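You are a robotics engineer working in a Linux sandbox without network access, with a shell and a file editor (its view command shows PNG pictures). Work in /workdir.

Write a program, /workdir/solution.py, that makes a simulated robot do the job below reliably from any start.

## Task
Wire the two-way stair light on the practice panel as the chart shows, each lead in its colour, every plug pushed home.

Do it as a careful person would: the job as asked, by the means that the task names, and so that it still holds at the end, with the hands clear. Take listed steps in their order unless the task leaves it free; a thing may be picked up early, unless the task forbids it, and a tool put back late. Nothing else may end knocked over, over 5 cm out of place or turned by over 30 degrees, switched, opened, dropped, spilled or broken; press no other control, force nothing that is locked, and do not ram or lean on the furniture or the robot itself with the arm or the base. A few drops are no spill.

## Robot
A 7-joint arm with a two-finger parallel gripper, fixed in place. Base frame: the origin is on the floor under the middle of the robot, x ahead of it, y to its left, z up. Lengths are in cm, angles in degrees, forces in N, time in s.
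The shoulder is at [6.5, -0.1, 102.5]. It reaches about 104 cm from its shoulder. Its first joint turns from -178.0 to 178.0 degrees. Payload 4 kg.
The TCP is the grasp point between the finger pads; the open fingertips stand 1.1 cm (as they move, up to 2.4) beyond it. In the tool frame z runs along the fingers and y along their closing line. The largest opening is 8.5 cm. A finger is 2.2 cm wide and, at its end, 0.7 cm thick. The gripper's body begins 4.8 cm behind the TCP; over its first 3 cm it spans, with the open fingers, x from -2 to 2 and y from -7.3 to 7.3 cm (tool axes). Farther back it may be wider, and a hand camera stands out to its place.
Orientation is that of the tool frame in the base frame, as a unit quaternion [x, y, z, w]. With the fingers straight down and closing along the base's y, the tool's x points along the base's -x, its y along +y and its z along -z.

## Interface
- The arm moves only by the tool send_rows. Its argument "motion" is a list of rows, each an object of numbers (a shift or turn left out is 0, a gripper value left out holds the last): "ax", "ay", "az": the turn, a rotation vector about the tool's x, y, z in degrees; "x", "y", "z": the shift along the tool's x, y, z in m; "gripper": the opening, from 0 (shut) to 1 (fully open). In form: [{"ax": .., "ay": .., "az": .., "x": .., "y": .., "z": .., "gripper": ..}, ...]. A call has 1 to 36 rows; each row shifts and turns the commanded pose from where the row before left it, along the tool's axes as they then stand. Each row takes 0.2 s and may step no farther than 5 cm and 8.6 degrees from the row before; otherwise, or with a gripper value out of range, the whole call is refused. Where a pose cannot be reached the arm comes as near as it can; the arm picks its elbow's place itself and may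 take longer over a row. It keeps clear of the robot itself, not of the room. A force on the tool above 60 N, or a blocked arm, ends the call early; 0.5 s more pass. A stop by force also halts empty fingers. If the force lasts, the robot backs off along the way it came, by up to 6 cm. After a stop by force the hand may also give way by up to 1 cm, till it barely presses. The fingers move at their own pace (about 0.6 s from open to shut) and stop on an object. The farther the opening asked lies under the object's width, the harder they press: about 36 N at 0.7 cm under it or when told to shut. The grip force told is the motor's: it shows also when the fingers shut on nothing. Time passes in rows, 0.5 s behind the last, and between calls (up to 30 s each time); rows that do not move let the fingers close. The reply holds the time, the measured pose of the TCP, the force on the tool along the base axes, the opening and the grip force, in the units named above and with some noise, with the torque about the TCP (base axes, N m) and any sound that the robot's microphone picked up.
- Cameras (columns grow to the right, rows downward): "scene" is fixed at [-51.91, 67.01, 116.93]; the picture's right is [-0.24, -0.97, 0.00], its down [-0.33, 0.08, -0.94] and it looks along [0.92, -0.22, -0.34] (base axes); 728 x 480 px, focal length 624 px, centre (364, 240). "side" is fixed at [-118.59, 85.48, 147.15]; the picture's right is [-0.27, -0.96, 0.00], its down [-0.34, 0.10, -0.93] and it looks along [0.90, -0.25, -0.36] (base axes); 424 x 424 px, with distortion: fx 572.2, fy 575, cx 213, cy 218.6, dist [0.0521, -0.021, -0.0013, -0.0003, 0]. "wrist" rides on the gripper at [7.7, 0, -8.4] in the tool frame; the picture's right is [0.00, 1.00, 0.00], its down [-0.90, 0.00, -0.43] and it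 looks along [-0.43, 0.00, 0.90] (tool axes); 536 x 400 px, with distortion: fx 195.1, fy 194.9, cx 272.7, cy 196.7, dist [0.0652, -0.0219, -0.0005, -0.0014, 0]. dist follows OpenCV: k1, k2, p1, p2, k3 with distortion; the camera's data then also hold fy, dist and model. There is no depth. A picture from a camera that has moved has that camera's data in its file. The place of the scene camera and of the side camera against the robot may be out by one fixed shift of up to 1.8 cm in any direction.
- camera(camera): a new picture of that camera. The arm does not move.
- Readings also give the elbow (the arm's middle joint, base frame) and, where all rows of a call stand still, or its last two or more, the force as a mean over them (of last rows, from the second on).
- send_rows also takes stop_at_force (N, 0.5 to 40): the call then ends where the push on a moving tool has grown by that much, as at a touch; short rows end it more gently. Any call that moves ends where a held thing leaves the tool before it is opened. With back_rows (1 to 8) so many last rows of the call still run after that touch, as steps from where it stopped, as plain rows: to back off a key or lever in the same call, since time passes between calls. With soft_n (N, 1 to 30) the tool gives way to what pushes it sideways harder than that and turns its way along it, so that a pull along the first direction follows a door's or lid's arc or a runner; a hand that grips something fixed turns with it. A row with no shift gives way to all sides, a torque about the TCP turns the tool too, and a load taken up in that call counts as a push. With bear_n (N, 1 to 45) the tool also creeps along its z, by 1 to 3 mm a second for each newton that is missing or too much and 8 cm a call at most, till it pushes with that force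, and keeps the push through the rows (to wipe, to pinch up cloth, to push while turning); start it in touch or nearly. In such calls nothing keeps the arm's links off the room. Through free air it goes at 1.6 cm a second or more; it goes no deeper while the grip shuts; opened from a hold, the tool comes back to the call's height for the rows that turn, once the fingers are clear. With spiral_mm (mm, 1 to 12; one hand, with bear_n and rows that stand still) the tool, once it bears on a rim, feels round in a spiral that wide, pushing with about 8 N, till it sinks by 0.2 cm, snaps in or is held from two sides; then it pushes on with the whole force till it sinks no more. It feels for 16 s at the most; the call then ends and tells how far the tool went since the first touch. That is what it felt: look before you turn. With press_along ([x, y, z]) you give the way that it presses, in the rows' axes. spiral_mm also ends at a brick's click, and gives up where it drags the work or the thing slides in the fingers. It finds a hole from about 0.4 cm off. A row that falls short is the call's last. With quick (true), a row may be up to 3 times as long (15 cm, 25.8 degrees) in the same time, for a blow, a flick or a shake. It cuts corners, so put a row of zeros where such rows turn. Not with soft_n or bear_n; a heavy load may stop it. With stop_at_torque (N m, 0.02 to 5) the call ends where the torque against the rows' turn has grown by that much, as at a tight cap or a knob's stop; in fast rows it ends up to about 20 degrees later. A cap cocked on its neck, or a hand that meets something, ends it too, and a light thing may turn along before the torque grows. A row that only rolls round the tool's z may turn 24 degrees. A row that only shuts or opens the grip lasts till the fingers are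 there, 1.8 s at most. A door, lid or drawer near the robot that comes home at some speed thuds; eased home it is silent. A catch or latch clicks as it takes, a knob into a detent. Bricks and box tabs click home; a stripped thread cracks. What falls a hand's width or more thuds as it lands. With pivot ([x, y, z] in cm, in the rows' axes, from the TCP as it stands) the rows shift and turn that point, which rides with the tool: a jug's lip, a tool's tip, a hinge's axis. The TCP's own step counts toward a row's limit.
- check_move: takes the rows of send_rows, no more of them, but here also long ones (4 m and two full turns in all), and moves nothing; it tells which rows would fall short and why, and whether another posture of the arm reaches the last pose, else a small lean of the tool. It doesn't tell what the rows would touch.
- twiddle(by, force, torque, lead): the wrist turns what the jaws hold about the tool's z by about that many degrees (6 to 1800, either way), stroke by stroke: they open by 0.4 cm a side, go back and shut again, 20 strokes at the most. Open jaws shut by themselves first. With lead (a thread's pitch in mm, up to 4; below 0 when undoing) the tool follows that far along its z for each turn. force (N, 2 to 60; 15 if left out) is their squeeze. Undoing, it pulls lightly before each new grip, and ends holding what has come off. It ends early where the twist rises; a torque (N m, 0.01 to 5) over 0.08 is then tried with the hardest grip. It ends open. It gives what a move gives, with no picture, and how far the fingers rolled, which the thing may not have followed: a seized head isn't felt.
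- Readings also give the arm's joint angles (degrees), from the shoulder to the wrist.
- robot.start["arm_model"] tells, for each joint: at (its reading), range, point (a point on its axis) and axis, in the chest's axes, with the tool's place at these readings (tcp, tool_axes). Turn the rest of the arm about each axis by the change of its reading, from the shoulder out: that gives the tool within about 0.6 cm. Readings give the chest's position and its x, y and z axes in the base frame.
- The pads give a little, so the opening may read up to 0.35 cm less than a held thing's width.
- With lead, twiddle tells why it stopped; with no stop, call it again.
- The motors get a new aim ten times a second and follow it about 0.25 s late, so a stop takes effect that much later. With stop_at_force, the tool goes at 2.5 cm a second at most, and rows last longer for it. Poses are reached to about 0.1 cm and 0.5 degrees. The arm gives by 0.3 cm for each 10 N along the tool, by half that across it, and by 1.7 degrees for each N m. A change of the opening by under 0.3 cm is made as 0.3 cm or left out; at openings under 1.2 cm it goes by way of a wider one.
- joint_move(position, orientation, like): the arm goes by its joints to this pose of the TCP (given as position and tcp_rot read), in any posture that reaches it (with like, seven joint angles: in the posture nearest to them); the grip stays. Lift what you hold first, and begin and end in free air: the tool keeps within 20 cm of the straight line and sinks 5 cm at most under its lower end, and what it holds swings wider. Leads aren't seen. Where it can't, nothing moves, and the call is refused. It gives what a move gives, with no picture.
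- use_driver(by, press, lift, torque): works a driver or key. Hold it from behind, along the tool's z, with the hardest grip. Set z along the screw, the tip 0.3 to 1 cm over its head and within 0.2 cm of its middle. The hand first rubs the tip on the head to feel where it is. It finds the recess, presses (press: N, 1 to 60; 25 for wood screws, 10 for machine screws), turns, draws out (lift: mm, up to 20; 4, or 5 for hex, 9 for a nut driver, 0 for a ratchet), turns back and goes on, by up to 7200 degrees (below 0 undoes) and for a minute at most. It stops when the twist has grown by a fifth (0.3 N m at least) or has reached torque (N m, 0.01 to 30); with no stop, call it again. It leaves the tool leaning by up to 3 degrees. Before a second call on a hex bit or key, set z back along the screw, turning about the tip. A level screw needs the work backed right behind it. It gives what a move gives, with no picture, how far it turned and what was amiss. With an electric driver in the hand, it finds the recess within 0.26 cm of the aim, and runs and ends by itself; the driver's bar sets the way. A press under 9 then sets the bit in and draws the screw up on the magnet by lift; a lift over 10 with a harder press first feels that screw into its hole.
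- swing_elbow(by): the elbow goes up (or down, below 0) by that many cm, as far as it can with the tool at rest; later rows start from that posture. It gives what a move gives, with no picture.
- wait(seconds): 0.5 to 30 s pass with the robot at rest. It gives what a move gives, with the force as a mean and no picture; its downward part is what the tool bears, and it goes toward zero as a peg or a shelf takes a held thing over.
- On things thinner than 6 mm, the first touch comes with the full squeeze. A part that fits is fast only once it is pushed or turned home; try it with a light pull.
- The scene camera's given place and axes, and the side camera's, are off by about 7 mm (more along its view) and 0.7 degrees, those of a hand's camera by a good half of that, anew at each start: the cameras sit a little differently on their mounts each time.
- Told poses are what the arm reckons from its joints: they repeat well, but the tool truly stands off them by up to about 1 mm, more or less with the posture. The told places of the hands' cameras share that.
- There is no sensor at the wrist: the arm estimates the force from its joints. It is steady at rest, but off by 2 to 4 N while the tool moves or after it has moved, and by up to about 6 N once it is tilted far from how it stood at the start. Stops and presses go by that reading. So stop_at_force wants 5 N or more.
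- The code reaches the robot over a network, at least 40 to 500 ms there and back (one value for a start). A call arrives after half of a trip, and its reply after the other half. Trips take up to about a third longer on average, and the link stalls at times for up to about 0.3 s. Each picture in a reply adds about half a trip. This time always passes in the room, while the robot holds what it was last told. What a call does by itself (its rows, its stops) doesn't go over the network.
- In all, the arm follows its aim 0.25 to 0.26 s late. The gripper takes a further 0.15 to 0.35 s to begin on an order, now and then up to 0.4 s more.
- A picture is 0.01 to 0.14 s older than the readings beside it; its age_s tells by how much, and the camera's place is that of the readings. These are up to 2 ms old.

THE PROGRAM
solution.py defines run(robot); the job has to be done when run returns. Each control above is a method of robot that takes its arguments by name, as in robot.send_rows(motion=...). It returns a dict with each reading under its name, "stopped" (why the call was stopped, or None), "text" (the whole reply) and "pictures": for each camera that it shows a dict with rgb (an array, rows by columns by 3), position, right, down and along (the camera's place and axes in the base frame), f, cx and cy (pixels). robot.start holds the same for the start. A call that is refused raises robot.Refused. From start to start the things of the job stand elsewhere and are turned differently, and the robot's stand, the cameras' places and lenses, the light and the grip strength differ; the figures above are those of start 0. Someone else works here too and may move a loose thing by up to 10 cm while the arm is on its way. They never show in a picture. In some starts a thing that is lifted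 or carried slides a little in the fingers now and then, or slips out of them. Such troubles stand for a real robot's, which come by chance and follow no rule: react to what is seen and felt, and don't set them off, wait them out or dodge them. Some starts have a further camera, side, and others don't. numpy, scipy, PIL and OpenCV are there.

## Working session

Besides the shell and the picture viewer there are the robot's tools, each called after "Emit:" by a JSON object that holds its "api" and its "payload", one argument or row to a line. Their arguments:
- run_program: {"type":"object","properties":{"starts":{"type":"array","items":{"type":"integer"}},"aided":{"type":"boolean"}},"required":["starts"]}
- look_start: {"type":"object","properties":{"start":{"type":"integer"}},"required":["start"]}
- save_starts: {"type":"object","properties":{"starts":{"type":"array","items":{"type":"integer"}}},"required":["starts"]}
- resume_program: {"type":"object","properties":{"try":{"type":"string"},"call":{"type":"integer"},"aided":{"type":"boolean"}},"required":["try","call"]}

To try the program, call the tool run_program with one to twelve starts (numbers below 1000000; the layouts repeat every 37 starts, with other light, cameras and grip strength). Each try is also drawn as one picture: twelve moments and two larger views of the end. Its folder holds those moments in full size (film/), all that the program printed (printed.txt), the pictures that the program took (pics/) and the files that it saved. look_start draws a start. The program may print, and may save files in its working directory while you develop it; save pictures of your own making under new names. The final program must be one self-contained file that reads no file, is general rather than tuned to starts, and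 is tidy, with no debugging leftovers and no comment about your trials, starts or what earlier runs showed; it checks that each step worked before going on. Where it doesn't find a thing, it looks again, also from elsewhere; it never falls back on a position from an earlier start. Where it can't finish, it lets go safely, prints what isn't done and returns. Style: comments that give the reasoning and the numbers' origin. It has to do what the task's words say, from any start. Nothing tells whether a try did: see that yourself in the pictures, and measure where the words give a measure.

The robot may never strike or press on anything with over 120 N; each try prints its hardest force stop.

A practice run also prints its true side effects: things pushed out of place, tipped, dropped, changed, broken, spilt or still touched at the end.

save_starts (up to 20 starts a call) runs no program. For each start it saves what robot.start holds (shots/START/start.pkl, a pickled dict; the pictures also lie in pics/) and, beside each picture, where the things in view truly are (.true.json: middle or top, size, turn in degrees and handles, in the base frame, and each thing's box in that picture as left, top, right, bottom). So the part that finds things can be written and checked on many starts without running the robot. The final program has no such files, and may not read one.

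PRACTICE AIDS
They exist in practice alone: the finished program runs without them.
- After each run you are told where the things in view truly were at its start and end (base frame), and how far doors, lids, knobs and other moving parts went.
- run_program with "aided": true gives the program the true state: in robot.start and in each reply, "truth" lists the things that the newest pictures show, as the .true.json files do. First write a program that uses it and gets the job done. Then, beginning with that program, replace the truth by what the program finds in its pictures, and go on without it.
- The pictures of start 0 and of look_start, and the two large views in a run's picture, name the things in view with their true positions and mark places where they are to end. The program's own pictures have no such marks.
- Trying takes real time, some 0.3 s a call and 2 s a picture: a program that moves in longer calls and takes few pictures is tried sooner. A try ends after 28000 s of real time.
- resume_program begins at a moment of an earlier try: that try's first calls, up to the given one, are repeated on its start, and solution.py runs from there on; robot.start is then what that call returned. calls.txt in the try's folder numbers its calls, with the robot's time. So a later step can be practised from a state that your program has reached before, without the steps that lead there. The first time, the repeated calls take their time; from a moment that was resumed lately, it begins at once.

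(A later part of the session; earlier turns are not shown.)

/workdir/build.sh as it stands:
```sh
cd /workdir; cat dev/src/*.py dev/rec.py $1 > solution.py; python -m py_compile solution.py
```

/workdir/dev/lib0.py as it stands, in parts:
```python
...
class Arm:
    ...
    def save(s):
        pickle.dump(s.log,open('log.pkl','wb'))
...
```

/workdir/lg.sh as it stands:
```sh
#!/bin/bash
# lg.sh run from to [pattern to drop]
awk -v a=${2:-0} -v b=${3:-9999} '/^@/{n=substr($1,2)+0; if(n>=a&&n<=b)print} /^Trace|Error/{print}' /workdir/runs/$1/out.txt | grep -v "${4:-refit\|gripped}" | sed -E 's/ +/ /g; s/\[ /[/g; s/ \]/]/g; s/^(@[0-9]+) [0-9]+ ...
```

```bash
cd /workdir; grep -l "travel stopped" runs/0{19,21,22}*/out.txt; grep -h "travel stopped" runs/0{17,18,19,21,22}*/out.txt | cut -c1-160; grep -B8 -A8 "travel stopped" runs/022_start37/out.txt | cut -c1-230
```

```text
runs/019_start25/out.txt
runs/019_start4/out.txt
runs/022_start37/out.txt
@299 651s travel stopped stopped in row 11: the arm was blocked (arm near the robot's body); the commanded pose is now the measured one
@118 236s travel stopped None
@71 104s travel stopped stopped in row 8: the arm was blocked (arm near the robot's body); the commanded pose is now the measured one
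  #64 send_ 6  t 102.0 p [23.91, 41.24, 92.74] F [-0.1, 2.9, 1.8] w 2.81 q [16, 41, -78, 110, 55, 56, -44] 
  #65 camera {'camera': 'wrist'} real 99
  #66 swing 0  t 104.1 p [23.94, 41.28, 92.71] F [-1.7, 1.3, -0.3] w 2.81 q [32, 24, -44, 111, 26, 39, -17] 
  #67 check every row is in reach
  #68 send_ 14  t 108.0 p [11.52, 52.88, 84.51] F [0.0, 2.6, 4.1] w 2.81 q [108, 64, 3, 62, 40, 91, -137] 
  #69 camera {'camera': 'wrist'} real 102
  #70 check every row is in reach
  #71 send_ 25  t 110.6 p [15.04, 49.29, 96.33] F [0.3, 2.6, 1.3] w 2.81 q [102, 37, -8, 92, 54, 76, -130] stopped in row 8: the arm was blocked (arm near the robot's body); the commanded pose is n
@71 104s travel stopped stopped in row 8: the arm was blocked (arm near the robot's body); the commanded pose is now the measured one
  #72 send_ 1  t 111.4 p [14.94, 49.36, 96.32] F [1.2, 2.6, 1.8] w 2.81 q [102, 37, -8, 92, 54, 76, -130] 
  #73 send_ 2  t 112.3 p [14.96, 49.33, 101.45] F [-0.6, 2.1, -0.1] w 2.81 q [99, 33, -13, 88, 54, 83, -125] 
  #74 joint 0  t 119.3 p [31.16, 36.13, 102.0] F [0.3, 1.3, -0.4] w 2.81 q [54, 20, -1, 88, 1, 73, -1] 
  #75 check every row is in reach
  #76 send_ 10  t 122.5 p [29.39, 33.4, 84.5] F [-1.0, 0.2, 1.4] w 2.81 q [-25, 67, -63, 133, -14, 0, 104] 
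  #77 camera {'camera': 'wrist'} real 110
  #78 swing 0  t 123.4 p [29.38, 33.47, 84.48] F [-0.9, 1.0, 1.3] w 2.81 q [-25, 67, -63, 133, -14, 0, 104] 
  #79 check every row is in reach
```

View /workdir/runs/022_start37/film.png

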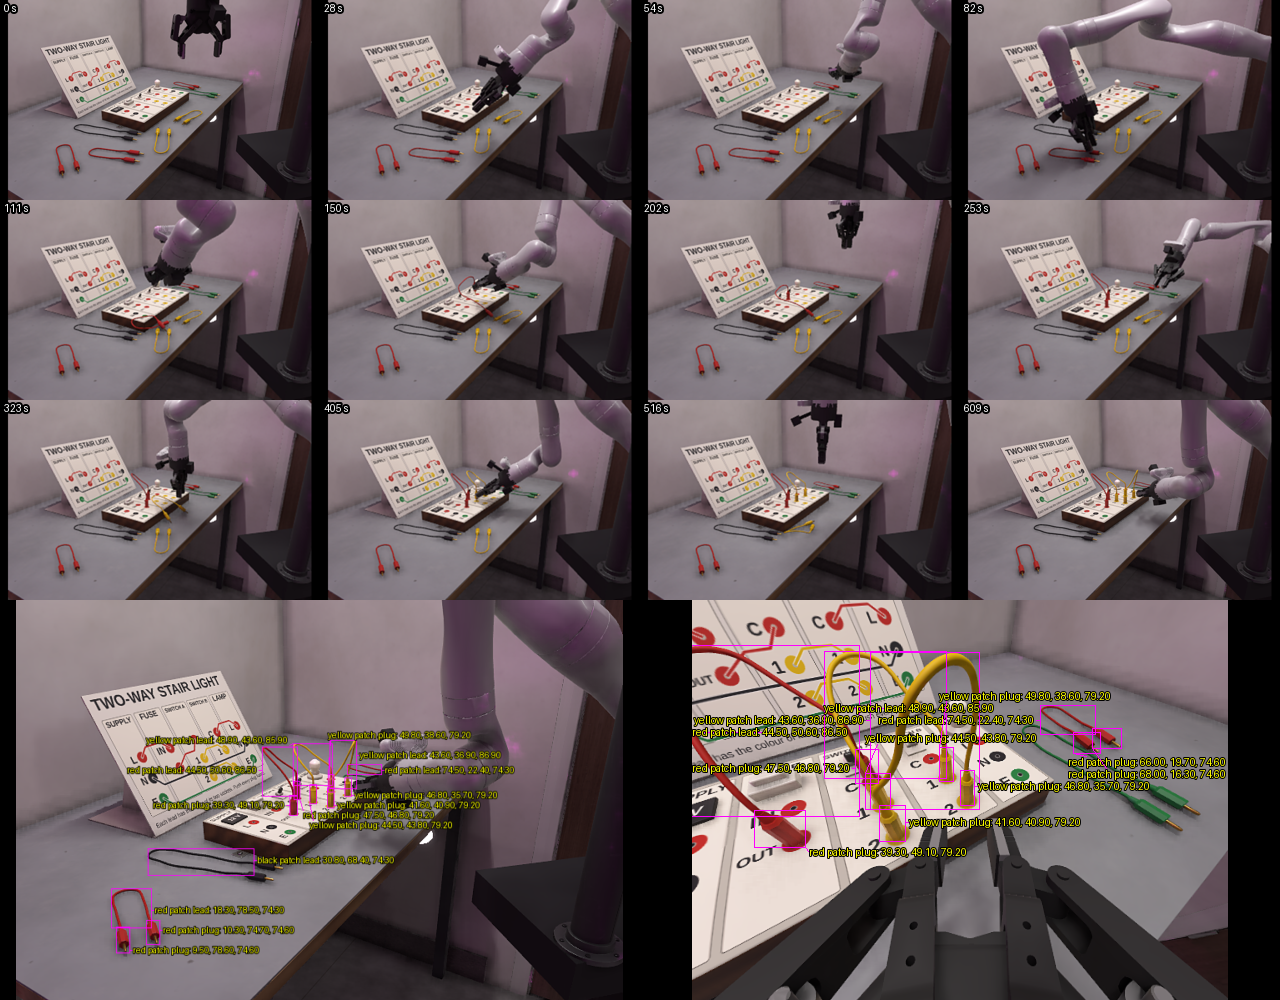

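```bash
cd /workdir; sh build.sh; cp -r dev/src dev/src_run023; tail -5 solution.py
```

```text
_run=run
def run(robot):
    REC[0]=Rec(robot)
    try: _run(REC[0])
    except Exception: P(traceback.format_exc()); print('CRASH')
```

Emit:
{"api": "run_program", "payload": {
  "starts": [78,82,84,85,86,88,89,90,91,92,93,95]
}}

```text
start 78: the program ran to its end; ended at 1607 s after 825 calls; force stops 0; side effects: none; picture: runs/023_start78/film.png
truly, at the start (base frame, cm): red patch lead middle [18.5, 55.0, 74.3]; red patch plug middle [10.6, 51.3, 74.6], turned -52.0 degrees; red patch plug middle [13.1, 48.1, 74.6], turned -52.0 degrees; red patch lead middle [18.3, 69.9, 74.3]; red patch plug middle [14.5, 62.0, 74.6], turned -13.0 degrees; red patch plug middle [18.4, 61.1, 74.6], turned -13.0 degrees; red patch lead middle [74.9, 16.8, 74.3]; red patch plug middle [70.2, 9.4, 74.6], turned -20.0 degrees; red patch plug middle [73.9, 8.1, 74.6], turned -20.0 degrees; yellow patch lead middle [23.4, 38.2, 74.3]; yellow patch plug middle [26.7, 32.0, 74.6], turned 46.0 degrees; yellow patch plug middle [29.5, 34.8, 74.6], turned 46.0 degrees; yellow patch lead middle [48.0, 8.4, 74.3]; yellow patch plug middle [47.8, 16.7, 74.6], turned -165.0 degrees; yellow patch plug middle [44.0, 15.7, 74.6], turned -165.0 degrees; black patch lead middle [28.7, 50.1, 74.3]
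truly, at the end (base frame, cm): red patch lead middle [45.8, 43.0, 82.9]; red patch plug middle [45.8, 41.4, 79.2], turned -14.0 degrees; red patch plug middle [40.6, 46.7, 79.2], turned 4.0 degrees; red patch lead middle [47.7, 36.1, 86.8]; red patch plug middle [51.1, 36.2, 79.2], turned -25.0 degrees; red patch plug middle [42.9, 38.4, 79.2], turned -4.0 degrees; red patch lead middle [60.5, 30.5, 86.4]; red patch plug middle [61.5, 25.7, 79.2], turned 51.0 degrees; red patch plug middle [56.3, 31.0, 79.2], turned 58.0 degrees; yellow patch lead middle [47.7, 26.7, 86.0]; yellow patch plug middle [45.1, 30.3, 79.2], turned -95.0 degrees; yellow patch plug middle [50.3, 25.0, 79.2], turned -161.0 degrees; yellow patch lead middle [49.8, 30.6, 86.5]; yellow patch plug middle [53.3, 28.0, 79.2], turned -41.0 degrees; yellow patch plug middle [48.1, 33.2, 79.3], turned 23.0 degrees; black patch lead middle [48.5, 34.3, 86.6]
switch B C to lamp L: the plug did not snap home
switch A 1 to switch B 1: something is caught under the plug
All 14 plugs are home.

start 82: the program ran to its end; ended at 1220 s after 616 calls; force stops 0; side effects: none; picture: runs/023_start82/film.png
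truly, at the start (base frame, cm): red patch lead middle [29.7, 51.5, 74.3]; red patch plug middle [22.9, 45.9, 74.6], turned -38.0 degrees; red patch plug middle [26.1, 43.4, 74.6], turned -38.0 degrees; red patch lead middle [27.1, 59.3, 74.3]; red patch plug middle [20.2, 53.8, 74.6], turned -39.0 degrees; red patch plug middle [23.3, 51.3, 74.6], turned -39.0 degrees; red patch lead middle [89.9, 15.5, 74.3]; red patch plug middle [86.6, 7.3, 74.6], turned -9.0 degrees; red patch plug middle [90.6, 6.7, 74.6], turned -9.0 degrees; yellow patch lead middle [37.7, 28.3, 74.3]; yellow patch plug middle [41.7, 21.0, 74.6], turned 43.0 degrees; yellow patch plug middle [44.6, 23.7, 74.6], turned 43.0 degrees; yellow patch lead middle [59.2, 6.7, 74.3]; yellow patch plug middle [57.8, 14.9, 74.6], turned -156.0 degrees; yellow patch plug middle [54.1, 13.3, 74.6], turned -156.0 degrees; black patch lead middle [45.3, 59.2, 74.3]
truly, at the end (base frame, cm): red patch lead middle [54.7, 42.2, 87.2]; red patch plug middle [51.2, 43.1, 79.2], turned 8.0 degrees; red patch plug middle [56.4, 37.9, 79.2], turned -35.0 degrees; red patch lead middle [70.5, 26.8, 86.2]; red patch plug middle [72.1, 22.2, 79.2], turned -43.0 degrees; red patch plug middle [66.9, 27.4, 79.2], turned -43.0 degrees; red patch lead middle [59.1, 32.0, 86.2]; red patch plug middle [61.6, 32.7, 79.2], turned -46.0 degrees; red patch plug middle [53.5, 34.9, 79.2], turned -45.0 degrees; yellow patch lead middle [59.6, 26.1, 85.6]; yellow patch plug middle [60.9, 21.5, 79.2], turned -46.0 degrees; yellow patch plug middle [55.7, 26.7, 79.2], turned -15.0 degrees; yellow patch lead middle [63.0, 28.7, 86.4]; yellow patch plug middle [58.7, 29.7, 79.2], turned -40.0 degrees; yellow patch plug middle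 [63.9, 24.4, 79.2], turned -45.0 degrees; black patch lead middle [58.6, 29.7, 86.8]
All 14 plugs are home.

start 84: the program ran to its end; ended at 1658 s after 845 calls; force stops 0; side effects: none; picture: runs/023_start84/film.png
truly, at the start (base frame, cm): red patch lead middle [28.9, 76.5, 74.3]; red patch plug middle [24.3, 68.9, 74.6], turned -18.0 degrees; red patch plug middle [28.1, 67.7, 74.6], turned -18.0 degrees; red patch lead middle [25.1, 68.6, 75.1]; red patch plug middle [17.2, 65.0, 74.6], turned -53.0 degrees; red patch plug middle [19.6, 61.8, 74.6], turned -53.0 degrees; red patch lead middle [83.2, 21.2, 74.3]; red patch plug middle [74.4, 21.7, 74.6], turned -81.0 degrees; red patch plug middle [75.0, 17.8, 74.6], turned -81.0 degrees; yellow patch lead middle [32.4, 49.1, 74.3]; yellow patch plug middle [33.8, 41.1, 74.6], turned 19.0 degrees; yellow patch plug middle [37.6, 42.4, 74.6], turned 19.0 degrees; yellow patch lead middle [44.8, 26.7, 74.3]; yellow patch plug middle [42.9, 34.8, 74.6], turned -153.0 degrees; yellow patch plug middle [39.3, 33.0, 74.6], turned -153.0 degrees; black patch lead middle [38.6, 66.3, 74.3]
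truly, at the end (base frame, cm): red patch lead middle [51.5, 49.4, 87.2]; red patch plug middle [46.4, 49.1, 79.2], turned -55.0 degrees; red patch plug middle [54.6, 46.8, 79.2], turned -43.0 degrees; red patch lead middle [47.5, 56.0, 87.3]; red patch plug middle [44.1, 57.3, 79.2], turned -44.0 degrees; red patch plug middle [49.4, 52.0, 79.2], turned -45.0 degrees; red patch lead middle [62.7, 40.4, 86.8]; red patch plug middle [65.1, 36.3, 79.2], turned -58.0 degrees; red patch plug middle [59.8, 41.6, 79.2], turned -1.0 degrees; yellow patch lead middle [55.7, 43.2, 86.3]; yellow patch plug middle [51.6, 43.8, 79.2], turned -35.0 degrees; yellow patch plug middle [56.9, 38.6, 79.2], turned -71.0 degrees; yellow patch lead middle [53.9, 40.2, 85.6]; yellow patch plug middle [48.7, 40.9, 79.2], turned -85.0 degrees; yellow patch plug middle [53.9, 35.6, 79.2], turned -32.0 degrees; black patch lead middle [48.4, 44.7, 83.2]
switch B C to lamp L: the pin does not find the hole
supply N to lamp N: the fingers did not close on the plug alone
supply N to lamp N: something lay under the fingers
All 14 plugs are home.

start 85: the program ran to its end; ended at 1909 s after 1121 calls; force stops 0; side effects: sw lead black5 a on the floor; sw lead black5 b on the floor; picture: runs/023_start85/film.png
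truly, at the start (base frame, cm): red patch lead middle [22.5, 74.9, 74.3]; red patch plug middle [17.1, 67.9, 74.6], turned -24.0 degrees; red patch plug middle [20.8, 66.3, 74.6], turned -24.0 degrees; red patch lead middle [10.6, 69.8, 74.3]; red patch plug middle [1.9, 69.0, 74.6], turned -72.0 degrees; red patch plug middle [3.1, 65.2, 74.6], turned -72.0 degrees; red patch lead middle [73.8, 18.5, 74.3]; red patch plug middle [65.1, 19.4, 74.6], turned -82.0 degrees; red patch plug middle [65.6, 15.4, 74.6], turned -82.0 degrees; yellow patch lead middle [17.7, 44.9, 74.3]; yellow patch plug middle [19.9, 37.1, 74.6], turned 28.0 degrees; yellow patch plug middle [23.4, 39.1, 74.6], turned 28.0 degrees; yellow patch lead middle [39.0, 22.6, 74.3]; yellow patch plug middle [36.5, 30.6, 74.6], turned -148.0 degrees; yellow patch plug middle [33.1, 28.4, 74.6], turned -148.0 degrees; black patch lead middle [18.6, 58.4, 74.3]
truly, at the end (base frame, cm): red patch lead middle [37.9, 52.2, 87.2]; red patch plug middle [33.5, 53.7, 79.2], turned -83.0 degrees; red patch plug middle [38.8, 48.5, 79.2], turned -56.0 degrees; red patch lead middle [40.7, 46.6, 85.7]; red patch plug middle [44.0, 43.3, 79.2], turned -22.0 degrees; red patch plug middle [35.8, 45.5, 79.2], turned -66.0 degrees; red patch lead middle [52.7, 37.1, 87.3]; red patch plug middle [49.2, 38.0, 79.2], turned -33.0 degrees; red patch plug middle [54.5, 32.8, 79.2], turned -19.0 degrees; yellow patch lead middle [43.8, 38.1, 86.7]; yellow patch plug middle [46.3, 35.1, 79.2], turned -11.0 degrees; yellow patch plug middle [41.0, 40.3, 79.2], turned 13.0 degrees; yellow patch lead middle [42.1, 37.0, 86.1]; yellow patch plug middle [38.1, 37.3, 79.2], turned -118.0 degrees; yellow patch plug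 middle [43.3, 32.1, 79.2], turned -6.0 degrees; black patch lead middle [-6.9, 31.5, 0.5]
switch A 2 to switch B 2: something lay under the fingers
switch A 2 to switch B 2: something lay under the fingers
supply N to lamp N: no black plug is to be seen
supply N to lamp N: no black plug is to be seen
supply N to lamp N: no black plug is to be seen
supply N to lamp N: no black plug is to be seen
Not wired: supply N, lamp N

start 86: the program ran to its end; ended at 1335 s after 708 calls; force stops 0; side effects: none; picture: runs/023_start86/film.png
truly, at the start (base frame, cm): red patch lead middle [26.9, 71.3, 74.3]; red patch plug middle [18.5, 68.5, 74.6], turned -58.0 degrees; red patch plug middle [20.6, 65.1, 74.6], turned -58.0 degrees; red patch lead middle [12.8, 64.6, 74.3]; red patch plug middle [4.2, 62.9, 74.6], turned -66.0 degrees; red patch plug middle [5.8, 59.3, 74.6], turned -66.0 degrees; red patch lead middle [79.7, 25.6, 74.3]; red patch plug middle [72.8, 20.2, 74.6], turned -39.0 degrees; red patch plug middle [75.9, 17.7, 74.6], turned -39.0 degrees; yellow patch lead middle [23.9, 44.3, 74.3]; yellow patch plug middle [28.3, 37.3, 74.6], turned 47.0 degrees; yellow patch plug middle [31.1, 40.2, 74.6], turned 47.0 degrees; yellow patch lead middle [44.7, 17.7, 74.3]; yellow patch plug middle [43.5, 25.9, 74.6], turned -157.0 degrees; yellow patch plug middle [39.8, 24.4, 74.6], turned -157.0 degrees; black patch lead middle [24.2, 62.8, 74.3]
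truly, at the end (base frame, cm): red patch lead middle [41.2, 55.9, 86.6]; red patch plug middle [42.3, 52.0, 79.2], turned -51.0 degrees; red patch plug middle [37.1, 57.3, 79.2], turned -88.0 degrees; red patch lead middle [44.3, 50.2, 85.9]; red patch plug middle [47.5, 46.8, 79.2], turned -44.0 degrees; red patch plug middle [39.3, 49.1, 79.2], turned -56.0 degrees; red patch lead middle [57.6, 41.2, 85.9]; red patch plug middle [58.0, 36.3, 79.2], turned -11.0 degrees; red patch plug middle [52.8, 41.6, 79.2], turned 42.0 degrees; yellow patch lead middle [44.9, 39.6, 86.2]; yellow patch plug middle [46.8, 35.6, 79.2], turned -59.0 degrees; yellow patch plug middle [41.6, 40.9, 79.2], turned 5.0 degrees; yellow patch lead middle [48.0, 41.8, 86.5]; yellow patch plug middle [49.8, 38.6, 79.2], turned -83.0 degrees; yellow patch plug middle [44.6, 43.8, 79.2], turned -72.0 degrees; black patch lead middle [41.0, 44.1, 83.0]
switch B C to lamp L: the plug did not arrive: it fell short
All 14 plugs are home.

start 88: the program ran to its end; ended at 1536 s after 813 calls; force stops 0; side effects: none; picture: runs/023_start88/film.png
truly, at the start (base frame, cm): red patch lead middle [32.1, 61.5, 74.3]; red patch plug middle [23.4, 59.7, 74.6], turned -65.0 degrees; red patch plug middle [25.1, 56.0, 74.6], turned -65.0 degrees; red patch lead middle [19.8, 54.0, 74.3]; red patch plug middle [13.1, 50.4, 74.6], turned -67.0 degrees; red patch plug middle [14.6, 46.7, 74.6], turned -67.0 degrees; red patch lead middle [80.2, 13.6, 74.3]; red patch plug middle [71.6, 11.7, 74.6], turned -64.0 degrees; red patch plug middle [73.3, 8.1, 74.6], turned -64.0 degrees; yellow patch lead middle [28.1, 37.4, 74.3]; yellow patch plug middle [31.8, 29.9, 74.6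], turned 40.0 degrees; yellow patch plug middle [34.8, 32.5, 74.6], turned 40.0 degrees; yellow patch lead middle [47.4, 14.6, 74.3]; yellow patch plug middle [43.3, 21.8, 74.6], turned -137.0 degrees; yellow patch plug middle [40.4, 19.1, 74.6], turned -137.0 degrees; black patch lead middle [27.8, 48.7, 74.3]
truly, at the end (base frame, cm): red patch lead middle [43.8, 45.7, 87.3]; red patch plug middle [40.6, 46.7, 79.2], turned -13.0 degrees; red patch plug middle [45.8, 41.4, 79.2], turned -14.0 degrees; red patch lead middle [48.0, 40.3, 85.8]; red patch plug middle [42.9, 38.5, 79.2], turned -85.0 degrees; red patch plug middle [51.1, 36.2, 79.2], turned -77.0 degrees; red patch lead middle [60.4, 30.5, 86.8]; red patch plug middle [56.3, 31.0, 79.2], turned -71.0 degrees; red patch plug middle [61.5, 25.7, 79.2], turned -15.0 degrees; yellow patch lead middle [50.2, 28.0, 84.6]; yellow patch plug middle [45.1, 30.3, 79.2], turned 129.0 degrees; yellow patch plug middle [50.3, 25.0, 79.2], turned 76.0 degrees; yellow patch lead middle [51.8, 32.2, 86.7]; yellow patch plug middle [48.1, 33.2, 79.2], turned -16.0 degrees; yellow patch plug middle [53.3, 28.0, 79.2], turned -24.0 degrees; black patch lead middle [45.7, 34.6, 82.5]
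switch A 2 to switch B 2: something is caught under the plug
switch A 2 to switch B 2: the plug did not snap home
switch A 2 to switch B 2: the fingers did not close on the plug alone
lamp E to supply E: the plug did not snap home
All 14 plugs are home.

start 89: the program ran to its end; ended at 1233 s after 688 calls; force stops 0; side effects: none; picture: runs/023_start89/film.png
truly, at the start (base frame, cm): red patch lead middle [23.4, 65.4, 74.3]; red patch plug middle [15.7, 61.0, 74.6], turned -47.0 degrees; red patch plug middle [18.4, 58.1, 74.6], turned -47.0 degrees; red patch lead middle [24.0, 79.2, 74.3]; red patch plug middle [15.2, 78.4, 74.6], turned -72.0 degrees; red patch plug middle [16.4, 74.6, 74.6], turned -72.0 degrees; red patch lead middle [78.6, 19.8, 74.3]; red patch plug middle [69.9, 17.9, 74.6], turned -65.0 degrees; red patch plug middle [71.7, 14.3, 74.6], turned -65.0 degrees; yellow patch lead middle [24.8, 38.0, 74.3]; yellow patch plug middle [28.0, 30.3, 74.6], turned 37.0 degrees; yellow patch plug middle [31.2, 32.7, 74.6], turned 37.0 degrees; yellow patch lead middle [51.7, 13.5, 74.3]; yellow patch plug middle [46.6, 20.0, 74.6], turned -128.0 degrees; yellow patch plug middle [44.1, 16.8, 74.6], turned -128.0 degrees; black patch lead middle [21.6, 54.1, 74.3]
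truly, at the end (base frame, cm): red patch lead middle [42.0, 49.0, 86.7]; red patch plug middle [37.1, 50.2, 79.2], turned -93.0 degrees; red patch plug middle [42.3, 45.0, 79.2], turned -29.0 degrees; red patch lead middle [43.8, 42.2, 86.6]; red patch plug middle [47.5, 39.7, 79.2], turned -66.0 degrees; red patch plug middle [39.3, 42.0, 79.2], turned 5.0 degrees; red patch lead middle [56.1, 33.4, 87.4]; red patch plug middle [52.8, 34.5, 79.2], turned -35.0 degrees; red patch plug middle [58.0, 29.3, 79.2], turned -15.0 degrees; yellow patch lead middle [46.7, 33.3, 85.5]; yellow patch plug middle [41.6, 33.8, 79.2], turned -94.0 degrees; yellow patch plug middle [46.8, 28.6, 79.2], turned 1.0 degrees; yellow patch lead middle [48.0, 35.7, 86.7]; yellow patch plug middle [44.6, 36.8, 79.2], turned -2.0 degrees; yellow patch plug middle [49.8, 31.5, 79.2], turned -25.0 degrees; black patch lead middle [41.4, 37.8, 83.3]
All 14 plugs are home.

start 90: the program ran to its end; ended at 1566 s after 734 calls; force stops 0; side effects: none; picture: runs/023_start90/film.png
truly, at the start (base frame, cm): red patch lead middle [27.8, 56.0, 74.4]; red patch plug middle [21.1, 50.2, 74.7], turned -38.0 degrees; red patch plug middle [24.3, 48.0, 74.6], turned -37.0 degrees; red patch lead middle [19.6, 54.1, 74.3]; red patch plug middle [10.8, 54.9, 74.6], turned -82.0 degrees; red patch plug middle [11.4, 50.9, 74.6], turned -80.0 degrees; red patch lead middle [74.0, 6.6, 74.6]; red patch plug middle [68.8, -0.6, 74.7], turned -26.0 degrees; red patch plug middle [71.7, -1.8, 74.7], turned -28.0 degrees; yellow patch lead middle [32.2, 28.0, 74.3]; yellow patch plug middle [36.5, 20.8, 74.6], turned 45.0 degrees; yellow patch plug middle [39.3, 23.6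, 74.6], turned 45.0 degrees; yellow patch lead middle [59.7, 8.4, 74.3]; yellow patch plug middle [53.0, 13.3, 74.6], turned -112.0 degrees; yellow patch plug middle [51.5, 9.6, 74.6], turned -112.0 degrees; black patch lead middle [34.3, 47.9, 74.3]
truly, at the end (base frame, cm): red patch lead middle [46.3, 41.4, 87.4]; red patch plug middle [44.1, 43.1, 79.2], turned -14.0 degrees; red patch plug middle [49.4, 37.9, 79.2], turned 47.0 degrees; red patch lead middle [51.5, 35.3, 87.2]; red patch plug middle [46.4, 34.9, 79.2], turned -91.0 degrees; red patch plug middle [54.6, 32.7, 79.2], turned 11.0 degrees; red patch lead middle [64.4, 26.1, 87.0]; red patch plug middle [59.8, 27.4, 79.2], turned -45.0 degrees; red patch plug middle [65.1, 22.2, 79.2], turned -66.0 degrees; yellow patch lead middle [52.7, 25.8, 85.6]; yellow patch plug middle [53.9, 21.5, 79.2], turned -35.0 degrees; yellow patch plug middle [48.7, 26.7, 79.2], turned -15.0 degrees; yellow patch lead middle [55.6, 28.8, 86.5]; yellow patch plug middle [51.6, 29.7, 79.2], turned -23.0 degrees; yellow patch plug middle [56.9, 24.5, 79.2], turned -34.0 degrees; black patch lead middle [48.4, 30.3, 83.1]
fuse IN to supply L: something is caught under the plug
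fuse IN to supply L: the plug did not snap home
All 14 plugs are home.

start 91: the program ran to its end; ended at 1311 s after 699 calls; force stops 0; side effects: none; picture: runs/023_start91/film.png
truly, at the start (base frame, cm): red patch lead middle [38.9, 57.9, 74.3]; red patch plug middle [31.0, 53.9, 74.6], turned -50.0 degrees; red patch plug middle [33.6, 50.8, 74.6], turned -50.0 degrees; red patch lead middle [23.8, 64.2, 74.3]; red patch plug middle [15.1, 62.7, 74.6], turned -67.0 degrees; red patch plug middle [16.6, 59.0, 74.6], turned -67.0 degrees; red patch lead middle [84.4, 12.9, 74.3]; red patch plug middle [76.6, 8.8, 74.6], turned -49.0 degrees; red patch plug middle [79.2, 5.8, 74.6], turned -49.0 degrees; yellow patch lead middle [32.0, 42.6, 74.3]; yellow patch plug middle [32.8, 34.7, 74.6], turned 12.0 degrees; yellow patch plug middle [36.7, 35.5, 74.6], turned 12.0 degrees; yellow patch lead middle [50.1, 16.4, 74.3]; yellow patch plug middle [44.8, 22.9, 74.6], turned -127.0 degrees; yellow patch plug middle [42.4, 19.7, 74.6], turned -127.0 degrees; black patch lead middle [34.2, 54.0, 74.8]
truly, at the end (base frame, cm): red patch lead middle [48.5, 48.3, 87.2]; red patch plug middle [44.1, 50.2, 79.2], turned -94.0 degrees; red patch plug middle [49.4, 45.0, 79.2], turned -81.0 degrees; red patch lead middle [51.3, 43.3, 86.8]; red patch plug middle [46.4, 42.0, 79.2], turned -22.0 degrees; red patch plug middle [54.6, 39.7, 79.2], turned -45.0 degrees; red patch lead middle [64.3, 33.1, 87.0]; red patch plug middle [59.8, 34.5, 79.2], turned -45.0 degrees; red patch plug middle [65.1, 29.3, 79.2], turned -76.0 degrees; yellow patch lead middle [53.3, 32.4, 85.0]; yellow patch plug middle [53.9, 28.6, 79.2], turned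 -35.0 degrees; yellow patch plug middle [48.7, 33.8, 79.2], turned -84.0 degrees; yellow patch lead middle [55.6, 35.1, 86.8]; yellow patch plug middle [51.6, 36.8, 79.2], turned -75.0 degrees; yellow patch plug middle [56.9, 31.5, 79.2], turned -59.0 degrees; black patch lead middle [52.5, 37.2, 86.5]
supply N to lamp N: something lay under the fingers
All 14 plugs are home.

start 92: the program ran to its end; ended at 1654 s after 810 calls; force stops 0; side effects: none; picture: runs/023_start92/film.png
truly, at the start (base frame, cm): red patch lead middle [30.5, 79.0, 74.3]; red patch plug middle [27.4, 70.8, 74.6], turned -8.0 degrees; red patch plug middle [31.4, 70.2, 74.6], turned -8.0 degrees; red patch lead middle [24.4, 82.1, 74.3]; red patch plug middle [18.3, 75.7, 74.6], turned -31.0 degrees; red patch plug middle [21.7, 73.7, 74.6], turned -31.0 degrees; red patch lead middle [79.4, 14.6, 74.3]; red patch plug middle [70.6, 15.1, 74.6], turned -80.0 degrees; red patch plug middle [71.2, 11.1, 74.6], turned -80.0 degrees; yellow patch lead middle [30.9, 39.8, 74.3]; yellow patch plug middle [35.7, 33.0, 74.6], turned 49.0 degrees; yellow patch plug middle [38.3, 36.0, 74.6], turned 49.0 degrees; yellow patch lead middle [53.9, 23.8, 74.3]; yellow patch plug middle [47.8, 29.4, 74.6], turned -119.0 degrees; yellow patch plug middle [45.8, 25.9, 74.6], turned -119.0 degrees; black patch lead middle [36.0, 63.7, 74.3]
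truly, at the end (base frame, cm): red patch lead middle [49.0, 56.2, 86.7]; red patch plug middle [44.1, 57.3, 79.2], turned -85.0 degrees; red patch plug middle [49.4, 52.0, 79.2], turned -56.0 degrees; red patch lead middle [50.9, 50.8, 86.3]; red patch plug middle [46.4, 49.1, 79.2], turned -15.0 degrees; red patch plug middle [54.6, 46.8, 79.2], turned 3.0 degrees; red patch lead middle [63.9, 41.0, 86.9]; red patch plug middle [59.8, 41.6, 79.2], turned -66.0 degrees; red patch plug middle [65.1, 36.3, 79.2], turned -14.0 degrees; yellow patch lead middle [52.2, 39.6, 86.0]; yellow patch plug middle [53.9, 35.6, 79.3], turned -75.0 degrees; yellow patch plug middle [48.7, 40.9, 79.2], turned -15.0 degrees; yellow patch lead middle [54.5, 38.5, 81.4]; yellow patch plug middle [56.9, 38.6, 79.2], turned -45.0 degrees; yellow patch plug middle [51.6, 43.8, 79.2], turned -43.0 degrees; black patch lead middle [52.7, 45.1, 85.2]
fuse IN to supply L: the plug did not arrive: it fell short
switch A 2 to switch B 2: something is caught under the plug
All 14 plugs are home.

start 93: the program ran to its end; ended at 1391 s after 693 calls; force stops 0; side effects: none; picture: runs/023_start93/film.png
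truly, at the start (base frame, cm): red patch lead middle [37.1, 69.3, 74.3]; red patch plug middle [29.7, 64.5, 74.6], turned -44.0 degrees; red patch plug middle [32.6, 61.7, 74.6], turned -44.0 degrees; red patch lead middle [27.2, 62.7, 74.3]; red patch plug middle [23.1, 56.6, 74.6], turned -42.0 degrees; red patch plug middle [26.1, 53.9, 74.6], turned -42.0 degrees; red patch lead middle [87.7, 15.2, 74.3]; red patch plug middle [79.5, 12.2, 74.6], turned -57.0 degrees; red patch plug middle [81.6, 8.8, 74.6], turned -57.0 degrees; yellow patch lead middle [32.9, 37.1, 74.3]; yellow patch plug middle [37.5, 30.1, 74.6], turned 48.0 degrees; yellow patch plug middle [40.2, 33.1, 74.6], turned 48.0 degrees; yellow patch lead middle [56.4, 11.3, 74.3]; yellow patch plug middle [50.9, 17.4, 74.6], turned -126.0 degrees; yellow patch plug middle [48.6, 14.2, 74.6], turned -126.0 degrees; black patch lead middle [38.4, 54.2, 74.3]
truly, at the end (base frame, cm): red patch lead middle [54.6, 39.0, 86.5]; red patch plug middle [58.1, 36.2, 79.2], turned -50.0 degrees; red patch plug middle [49.9, 38.5, 79.2], turned -15.0 degrees; red patch lead middle [52.4, 47.3, 85.1]; red patch plug middle [47.7, 46.7, 79.2], turned -85.0 degrees; red patch plug middle [52.9, 41.4, 79.2], turned -100.0 degrees; red patch lead middle [68.4, 30.5, 86.1]; red patch plug middle [63.4, 31.0, 79.2], turned -35.0 degrees; red patch plug middle [68.6, 25.7, 79.2], turned -50.0 degrees; yellow patch lead middle [56.8, 29.6, 84.7]; yellow patch plug middle [57.4, 25.0, 79.2], turned -33.0 degrees; yellow patch plug middle [52.2, 30.3, 79.2], turned -22.0 degrees; yellow patch lead middle [59.6, 28.2, 83.9]; yellow patch plug middle [60.4, 28.0, 79.2], turned -46.0 degrees; yellow patch plug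 middle [55.2, 33.2, 79.2], turned -58.0 degrees; black patch lead middle [53.2, 34.8, 83.2]
All 14 plugs are home.

start 95: the program ran to its end; ended at 1633 s after 730 calls; force stops 0; side effects: none; picture: runs/023_start95/film.png
truly, at the start (base frame, cm): red patch lead middle [40.4, 68.9, 74.3]; red patch plug middle [31.6, 68.9, 74.6], turned -78.0 degrees; red patch plug middle [32.4, 65.0, 74.6], turned -78.0 degrees; red patch lead middle [33.6, 79.7, 74.3]; red patch plug middle [25.4, 76.6, 74.6], turned -57.0 degrees; red patch plug middle [27.6, 73.3, 74.6], turned -57.0 degrees; red patch lead middle [75.0, 18.0, 74.3]; red patch plug middle [70.7, 10.2, 74.6], turned -16.0 degrees; red patch plug middle [74.6, 9.2, 74.6], turned -16.0 degrees; yellow patch lead middle [26.7, 46.3, 74.3]; yellow patch plug middle [33.0, 41.0, 74.6], turned 64.0 degrees; yellow patch plug middle [34.8, 44.6, 74.6], turned 64.0 degrees; yellow patch lead middle [49.4, 23.4, 74.3]; yellow patch plug middle [44.5, 30.2, 74.6], turned -130.0 degrees; yellow patch plug middle [41.9, 27.1, 74.6], turned -130.0 degrees; black patch lead middle [31.5, 65.0, 74.5]
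truly, at the end (base frame, cm): red patch lead middle [53.3, 53.7, 84.9]; red patch plug middle [47.7, 53.8, 79.2], turned -45.0 degrees; red patch plug middle [52.9, 48.5, 79.2], turned -76.0 degrees; red patch lead middle [54.7, 46.4, 86.2]; red patch plug middle [58.1, 43.3, 79.2], turned -37.0 degrees; red patch plug middle [49.9, 45.5, 79.2], turned -26.0 degrees; red patch lead middle [67.8, 37.4, 86.3]; red patch plug middle [68.6, 32.8, 79.2], turned 49.0 degrees; red patch plug middle [63.4, 38.0, 79.2], turned 49.0 degrees; yellow patch lead middle [56.0, 36.4, 85.9]; yellow patch plug middle [57.4, 32.1, 79.2], turned -42.0 degrees; yellow patch plug middle [52.2, 37.3, 79.2], turned -6.0 degrees; yellow patch lead middle [59.3, 39.1, 86.6]; yellow patch plug middle [55.2, 40.3, 79.2], turned -45.0 degrees; yellow patch plug middle [60.4, 35.1, 79.2], turned -48.0 degrees; black patch lead middle [51.8, 40.9, 83.0]
switch B C to lamp L: the plug did not snap home
All 14 plugs are home.
```

```bash
cd /workdir; W=190 bash lg.sh 023_start85 0 760 "refit\|gripped\|pushed\|lowered\|found\|gaps\|height\|inspected" | head -50
```

```text
@47 all [r[-36.5 2.7 -3.3][0.36 -0.93 0] q0.89 | r[-32.7 4.1 -3.3][0.35 -0.94 0] q0.90 | r[35.1 -0.1 -3.3][-0.61 -0.79 0.01] q0.86 | r[-44.4 -9.2 -3.3][-0.47 -0.88 -0] q0.93 | r[31.9 2.3 -3.
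@64 plan c9.7 r[-32.6 4.1 -3.3][0.36 -0.93 0] q0.89 a135 d0.5 m0 pick[111 0 45] -> None [-31.3 -10.3 -1.1] [120 0 45] n4
@92 plan c13.2 r[-37.6 -10.8 -3.3][0.22 -0.98 0] q0.88 a72 d0.5 m0 pick[103 0 -18] -> supply L [-16.2 2.6 4.5] [50 0 72] n7
@103 spiral [-0.01 -0.04 -0.89] stopped in row 10: it sank and bears again, or is held from two sides
@126 plan c2.6 r[-8.4 -9.5 -2.1][-0.18 -0.72 -0.67] q0.94 a64 d1.1 m0 pick[84 9 17] -> fuse IN [-7.7 2.7 4.8] [80 0 64] n5
@136 spiral [-0.03 0.03 -0.98] stopped in row 10: it sank and bears again, or is held from two sides
@175 plan c6.5 r[35.1 -0.2 -3.3][-0.61 -0.79 0] q0.88 a135 d0.5 m0 pick[52 0 45] -> None [33 -6 -1.1] [45 0 45] n4
@197 plan c11.8 r[34 -5.1 -3.3][-0.8 -0.6 0] q0.87 a72 d0.5 m0 pick[37 0 -18] -> lamp L [15.9 2.4 4.5] [120 0 72] n7
@208 spiral [0.01 -0.13 -1.02] stopped in row 10: it sank and bears again, or is held from two sides
@228 plan c4.6 r[7.2 -9.7 -2][0.05 -0.76 -0.65] q0.99 a48 d1.1 m0 pick[86 -9 -1] -> switch B C [7.4 2.8 5.4] [90 0 48] n5
@241 spiral [-0.01 0.06 -1] stopped in row 10: it sank and bears again, or is held from two sides
@278 plan c13.1 r[-44.4 -9.2 -3.3][-0.46 -0.89 0] q0.92 a64 d0.5 m0 pick[63 0 -26] -> fuse OUT [-8.1 -2 4.8] [70 0 64] n7
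@308 plan c2.1 r[-7.4 -9.7 -1.9][0.4 -0.72 -0.57] q0.98 a64 d1.1 m0 pick[105 -20 11] -> switch A C [0.8 2.9 4.8] [120 0 64] n5
@319 spiral [-0.06 0 -1.05] None
@363 plan c8.0 y[-11.6 -13.4 -3.3][0.96 -0.27 0] q0.86 a64 d0.5 m0 pick[164 0 -26] -> switch A 1 [1.9 -1.1 4.8] [150 0 64] n7
@373 spiral [-0.06 -0.05 -1.23] None
@393 plan c3.5 y[-2.1 -8.8 -2][0.49 -0.54 -0.68] q0.95 a64 d0.8 m0 pick[95 -33 28] -> switch B 1 [8.3 -1.6 4.8] [120 0 64] n5
@403 spiral [-0.04 0.03 -0.94] stopped in row 10: it sank and bears again, or is held from two sides
@451 plan c30.4 y[3.1 -11.1 -3.3][-0.87 0.5 -0] q0.87 a72 d0.5 m0 pick[-30 0 -18] -> switch B 2 [8.8 -5.8 4.5] [130 0 72] n7
@458 slid [3.92 -2.21 -0] [-0.2 0.03 -1.29] [-5.45 3.04 7.2]
@461 trouble something lay under the fingers
@477 plan c25.0 y[3.1 -11.4 -3.3][-0.9 0.43 -0] q0.89 a72 d0.5 m0 pick[-25 0 -18] -> switch B 2 [8.8 -5.8 4.5] [130 0 72] n7
@485 slid [4.08 -1.9 -0] [-0.25 0.11 -1.28] [-4.81 1.13 7.7]
@488 trouble something lay under the fingers
@500 plan c4.1 y[7.9 -10.3 -2.6][-0.79 0.02 0.62] q0.88 a120 d1.1 m1 pick[171 -9 9] -> None [5.8 -16.4 -0] [172 -9 9] n4
@505 cord 0.00 [0.13 0.02 0.06]
@506 towed None
@521 plan c12.1 y[3.2 -11.5 -3.3][-0.91 0.42 0] q0.88 a64 d0.5 m0 pick[-25 0 -26] -> switch B 2 [8.8 -5.8 4.8] [130 0 64] n7
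@557 plan c3.6 y[3.9 -10.2 -2.2][0.44 -0.7 -0.56] q0.94 a64 d1.1 m0 pick[116 -10 8] -> switch A 2 [-1 -5.4 4.8] [50 0 64] n5
@567 spiral [0 -0.02 -0.87] stopped in row 10: it sank and bears again, or is held from two sides
@731 trouble no black plug is to be seen
```

View /workdir/runs/023_start85/film.png

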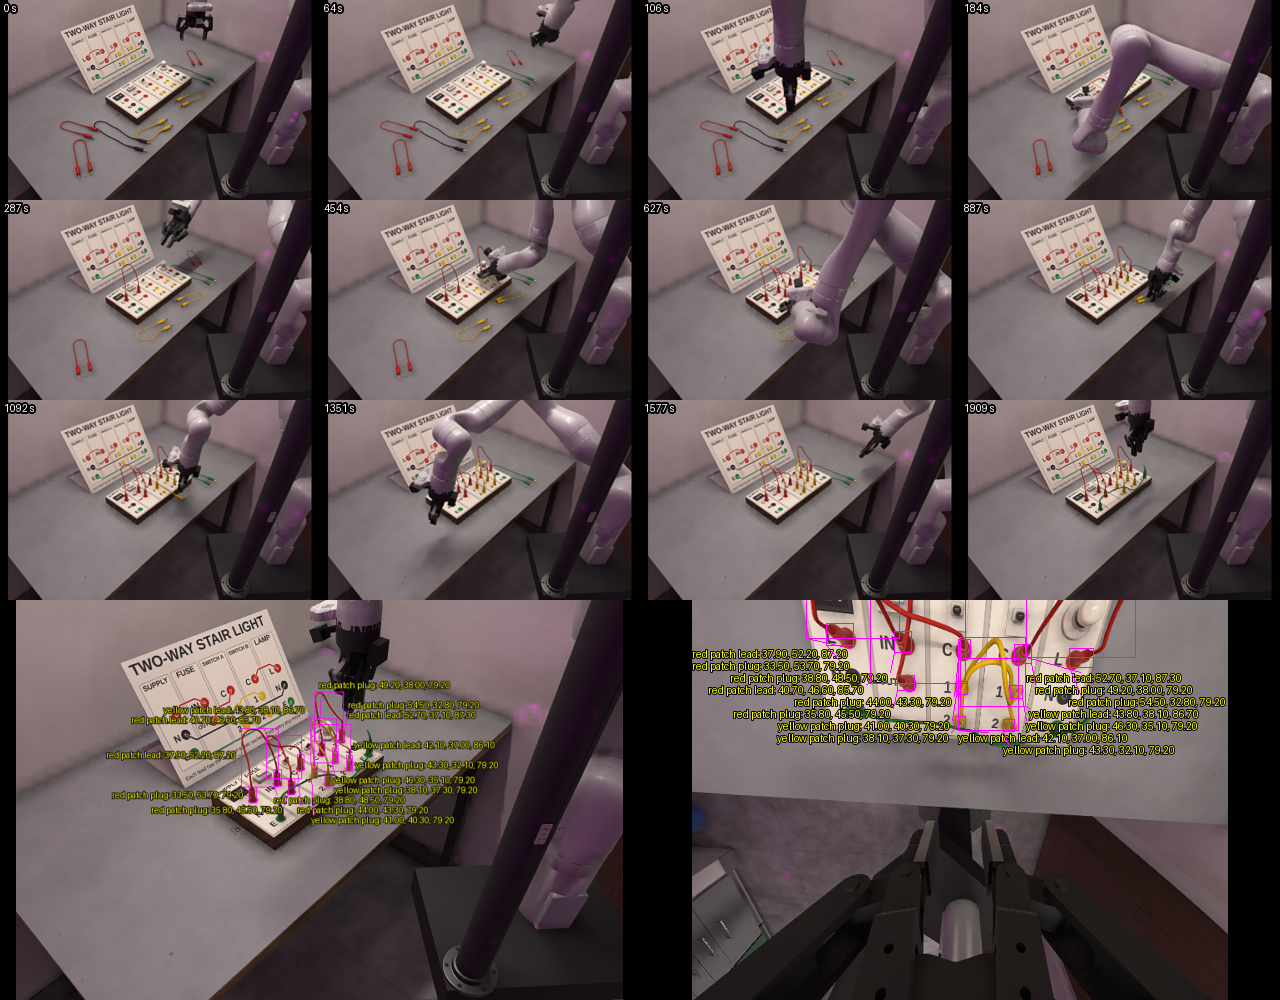

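```bash
cd /workdir; ls runs/023_start85/pics | head -60 | tr '\n' ' '; sed -n '/^@64 /,/^@126 /p' runs/023_start85/out.txt | grep -v "check\|swing" | sed -E 's/ +/ /g; s/q \[[^]]*\]//' | cut -c1-150 | head -50; grep "^@47" runs/023_start85/out.txt | tr '|' '\n' | grep " b"
```

```text
000_scene.json 000_scene.png 000_side.json 000_side.png 000_wrist.json 000_wrist.png 008_wrist.json 008_wrist.png 012_wrist.json 012_wrist.png 016_wrist.json 016_wrist.png 025_wrist.json 025_wrist.png 032_wrist.json 032_wrist.png 038_wrist.json 038_wrist.png 041_wrist.json 041_wrist.png 048_wrist.json 048_wrist.png 051_wrist.json 051_wrist.png 057_wrist.json 057_wrist.png 062_wrist.json 062_wrist.png 072_wrist.json 072_wrist.png 076_wrist.json 076_wrist.png 079_wrist.json 079_wrist.png 084_wrist.json 084_wrist.png 095_wrist.json 095_wrist.png 1012_wrist.json 1012_wrist.png 1015_wrist.json 1015_wrist.png 1018_wrist.json 1018_wrist.png 1021_wrist.json 1021_wrist.png 1024_wrist.json 1024_wrist.png 1034_wrist.json 1034_wrist.png 1043_wrist.json 1043_wrist.png 1046_wrist.json 1046_wrist.png 1049_wrist.json 1049_wrist.png 1053_wrist.json 1053_wrist.png 1056_wrist.json 1056_wrist.png @64 96s found [fuse IN | supply L] [-32.73 4.13 -3.33] [r[-36.4 2.7 -3.3][ 0.36 -0.93 0. ] q0.88 | r[-32.6 4.1 -3.3][ 0.36 -0.93 0. ] q0.89 | r[-48. -
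@64 100s plan c9.7 r[-32.6 4.1 -3.3][ 0.36 -0.93 0. ] q0.89 a135 d0.5 m0 pick[111. -0. 45.] -> None [-31.3 -10.3 -1.1] [120. -0. 45.] n4
 #66 send_ 12 t 125.6 p [18.49, 60.95, 81.22] F [-0.3, -2.0, 0.7] w 2.79  
 #68 camera {'camera': 'wrist'} real 105
@68 105s refit [-0. 0. 0.] 0.04
 #69 send_ 2 t 127.7 p [19.99, 63.95, 77.79] F [-0.7, -1.6, 0.7] w 2.79  
 #70 send_ 4 {'stop_at_force': 10} t 129.0 p [20.39, 65.02, 76.56] F [0.1, -2.2, 1.9] w 2.79  
 #71 send_ 1 t 130.2 p [20.38, 65.02, 76.59] F [-0.3, -2.1, 2.2] w 1.33  
@71 109s gripped 1.33 [ 0.01 0.03 -0.04]
 #72 send_ 10 t 132.7 p [11.7, 55.18, 76.96] F [-0.1, -2.2, 1.6] w 1.27  
 #73 send_ 1 t 133.9 p [11.72, 55.18, 76.98] F [0.0, -2.2, 1.5] w 2.79  
 #74 send_ 4 t 135.4 p [10.61, 50.82, 81.6] F [-0.1, -1.8, -0.5] w 2.79  heard: thud 
 #76 send_ 10 t 139.8 p [11.77, 45.46, 87.35] F [-0.3, -1.1, 1.1] w 2.79  
 #77 camera {'camera': 'wrist'} real 127
 #81 send_ 3 t 142.1 p [11.85, 45.45, 96.65] F [0.3, -1.1, -0.5] w 2.79  
 #82 send_ 2 t 143.0 p [11.84, 45.54, 101.68] F [0.5, -1.2, -1.5] w 2.79  
 #83 joint_move REFUSED it found no way there; nothing moved
 #85 send_ 15 t 147.7 p [-1.03, 60.11, 84.58] F [0.9, -2.2, 1.5] w 2.79  
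 #86 camera {'camera': 'wrist'} real 133
 #88 send_ 9 t 151.1 p [-0.8, 44.15, 84.29] F [-0.4, -0.9, 0.9] w 2.79  
 #89 camera {'camera': 'wrist'} real 135
 #91 send_ 4 t 153.3 p [2.33, 51.17, 87.35] F [-0.3, -0.3, 0.3] w 2.79  
 #92 camera {'camera': 'wrist'} real 137
@92 141s found [fuse IN | supply L] [-31.99 -9.11 -2.97] [r[-48. -7.5 -3.3][-0.46 -0.89 -0. ] q0.94 | r[-44.4 -9.2 -3.3][-0.46 -0.89 0. ] q0.93 | r[-3
@92 141s plan c13.2 r[-37.6 -10.8 -3.3][ 0.22 -0.98 0. ] q0.88 a72 d0.5 m0 pick[103. -0. -18.] -> supply L [-16.2 2.6 4.5] [50. 0. 72.] n7
 #94 send_ 13 t 161.3 p [8.48, 61.91, 83.08] F [-2.9, 0.6, -1.5] w 2.79  
 #96 camera {'camera': 'wrist'} real 146
@96 146s refit [ 0.02 -0. 0. ] 0.07
 #97 send_ 3 t 162.7 p [7.68, 60.49, 78.17] F [-0.5, -0.5, -1.0] w 2.79  
 #98 send_ 3 {'stop_at_force': 10} t 163.8 p [7.46, 60.18, 76.74] F [-1.3, -1.2, -0.1] w 2.79  
 #99 send_ 1 t 165.2 p [7.46, 60.22, 76.78] F [-1.1, -1.1, -0.9] w 1.36  
@99 149s gripped 1.36 [-0.02 0.05 0. ]
 #100 send_ 36 t 173.0 p [30.15, 51.84, 84.36] F [-0.1, -2.4, -0.1] w 1.33  
 #101 send_ 2 t 173.9 p [31.58, 53.55, 82.55] F [1.2, -2.8, 1.4] w 1.33  
 #102 send_ 11 {'stop_at_force': 8} t 176.7 p [31.44, 53.54, 81.45] F [0.1, -4.5, 6.7] w 1.33  
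@102 172s lowered 0.38 [ 3.25 -3.11 6.7 ]
 #103 send_ 10 {'bear_n': 10} t 184.4 p [31.4, 53.47, 80.89] F [0.2, -1.2, 1.3] w 1.33  the tool went since the first touch: [-0.05, -0.07, -0.54] sto
@103 184s spiral [-0.01 -0.04 -0.89] stopped in row 10: it sank and bears again, or is held from two sides; the commanded pose is now the measured one
 #104 send_ 5 t 186.1 p [31.39, 53.49, 80.86] F [-1.9, -7.7, 16.0] w 1.33  
@104 186s pushed [ 1.28 -5.66 14.6 ] 0.89 
 #105 send_ 3 t 187.2 p [31.4, 53.49, 80.84] F [0.9, -2.3, 19.3] w 1.33  
@105 187s pushed [-0.57 0.14 17.9 ] 0.89 
 #106 send_ 3 t 188.4 p [31.42, 53.46, 80.64] F [1.3, -4.7, 24.3] w 1.33  
@106 189s pushed [ 1.41 -1.27 22.9 ] 1.07 
 #107 send_ 4 t 189.7 p [31.41, 53.49, 80.22] F [3.0, -2.4, 26.5] w 1.33  heard: snap 
@107 191s pushed [ 0.99 1.56 25.1 ] 1.48 heard: snap
 #108 send_ 1 t 190.5 p [31.41, 53.49, 80.22] F [1.2, -3.7, 29.0] w 1.33  
@108 192s pushed [ 0.64 -0.64 27.6 ] 1.48 heard: snap
 #109 send_ 8 t 192.6 p [31.45, 53.47, 80.25] F [3.9, 2.0, 7.5] w 1.33  
@109 194s pushed [-1.49 5.3 6.1 ] 1.50 heard: snap
 b[-27.3 -16.5  -3.3][ 0.38 -0.93  0.01] q0.95 
 b[-23.8 -14.9  -3.3][ 0.38 -0.92  0.01] q0.92]
```

```bash
cd /workdir; python - <<'E'
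from PIL import Image
d='runs/023_start85/pics/'
n=['051','057','062','072']
ims=[Image.open(d+k+'_wrist.png').crop((60,0,480,260)) for k in n]
W=Image.new('RGB',(840*1,520))
for i,im in enumerate(ims): W.paste(im,((i%2)*420,(i//2)*260))
W.resize((1260,780),Image.LANCZOS).save('v/a.png')
E
ls runs/023_start85/film | head -14
```

```text
00_0s.png
01_64s.png
02_106s.png
03_184s.png
04_287s.png
05_454s.png
06_627s.png
07_887s.png
08_1092s.png
09_1351s.png
10_1577s.png
11_1909s.png
```

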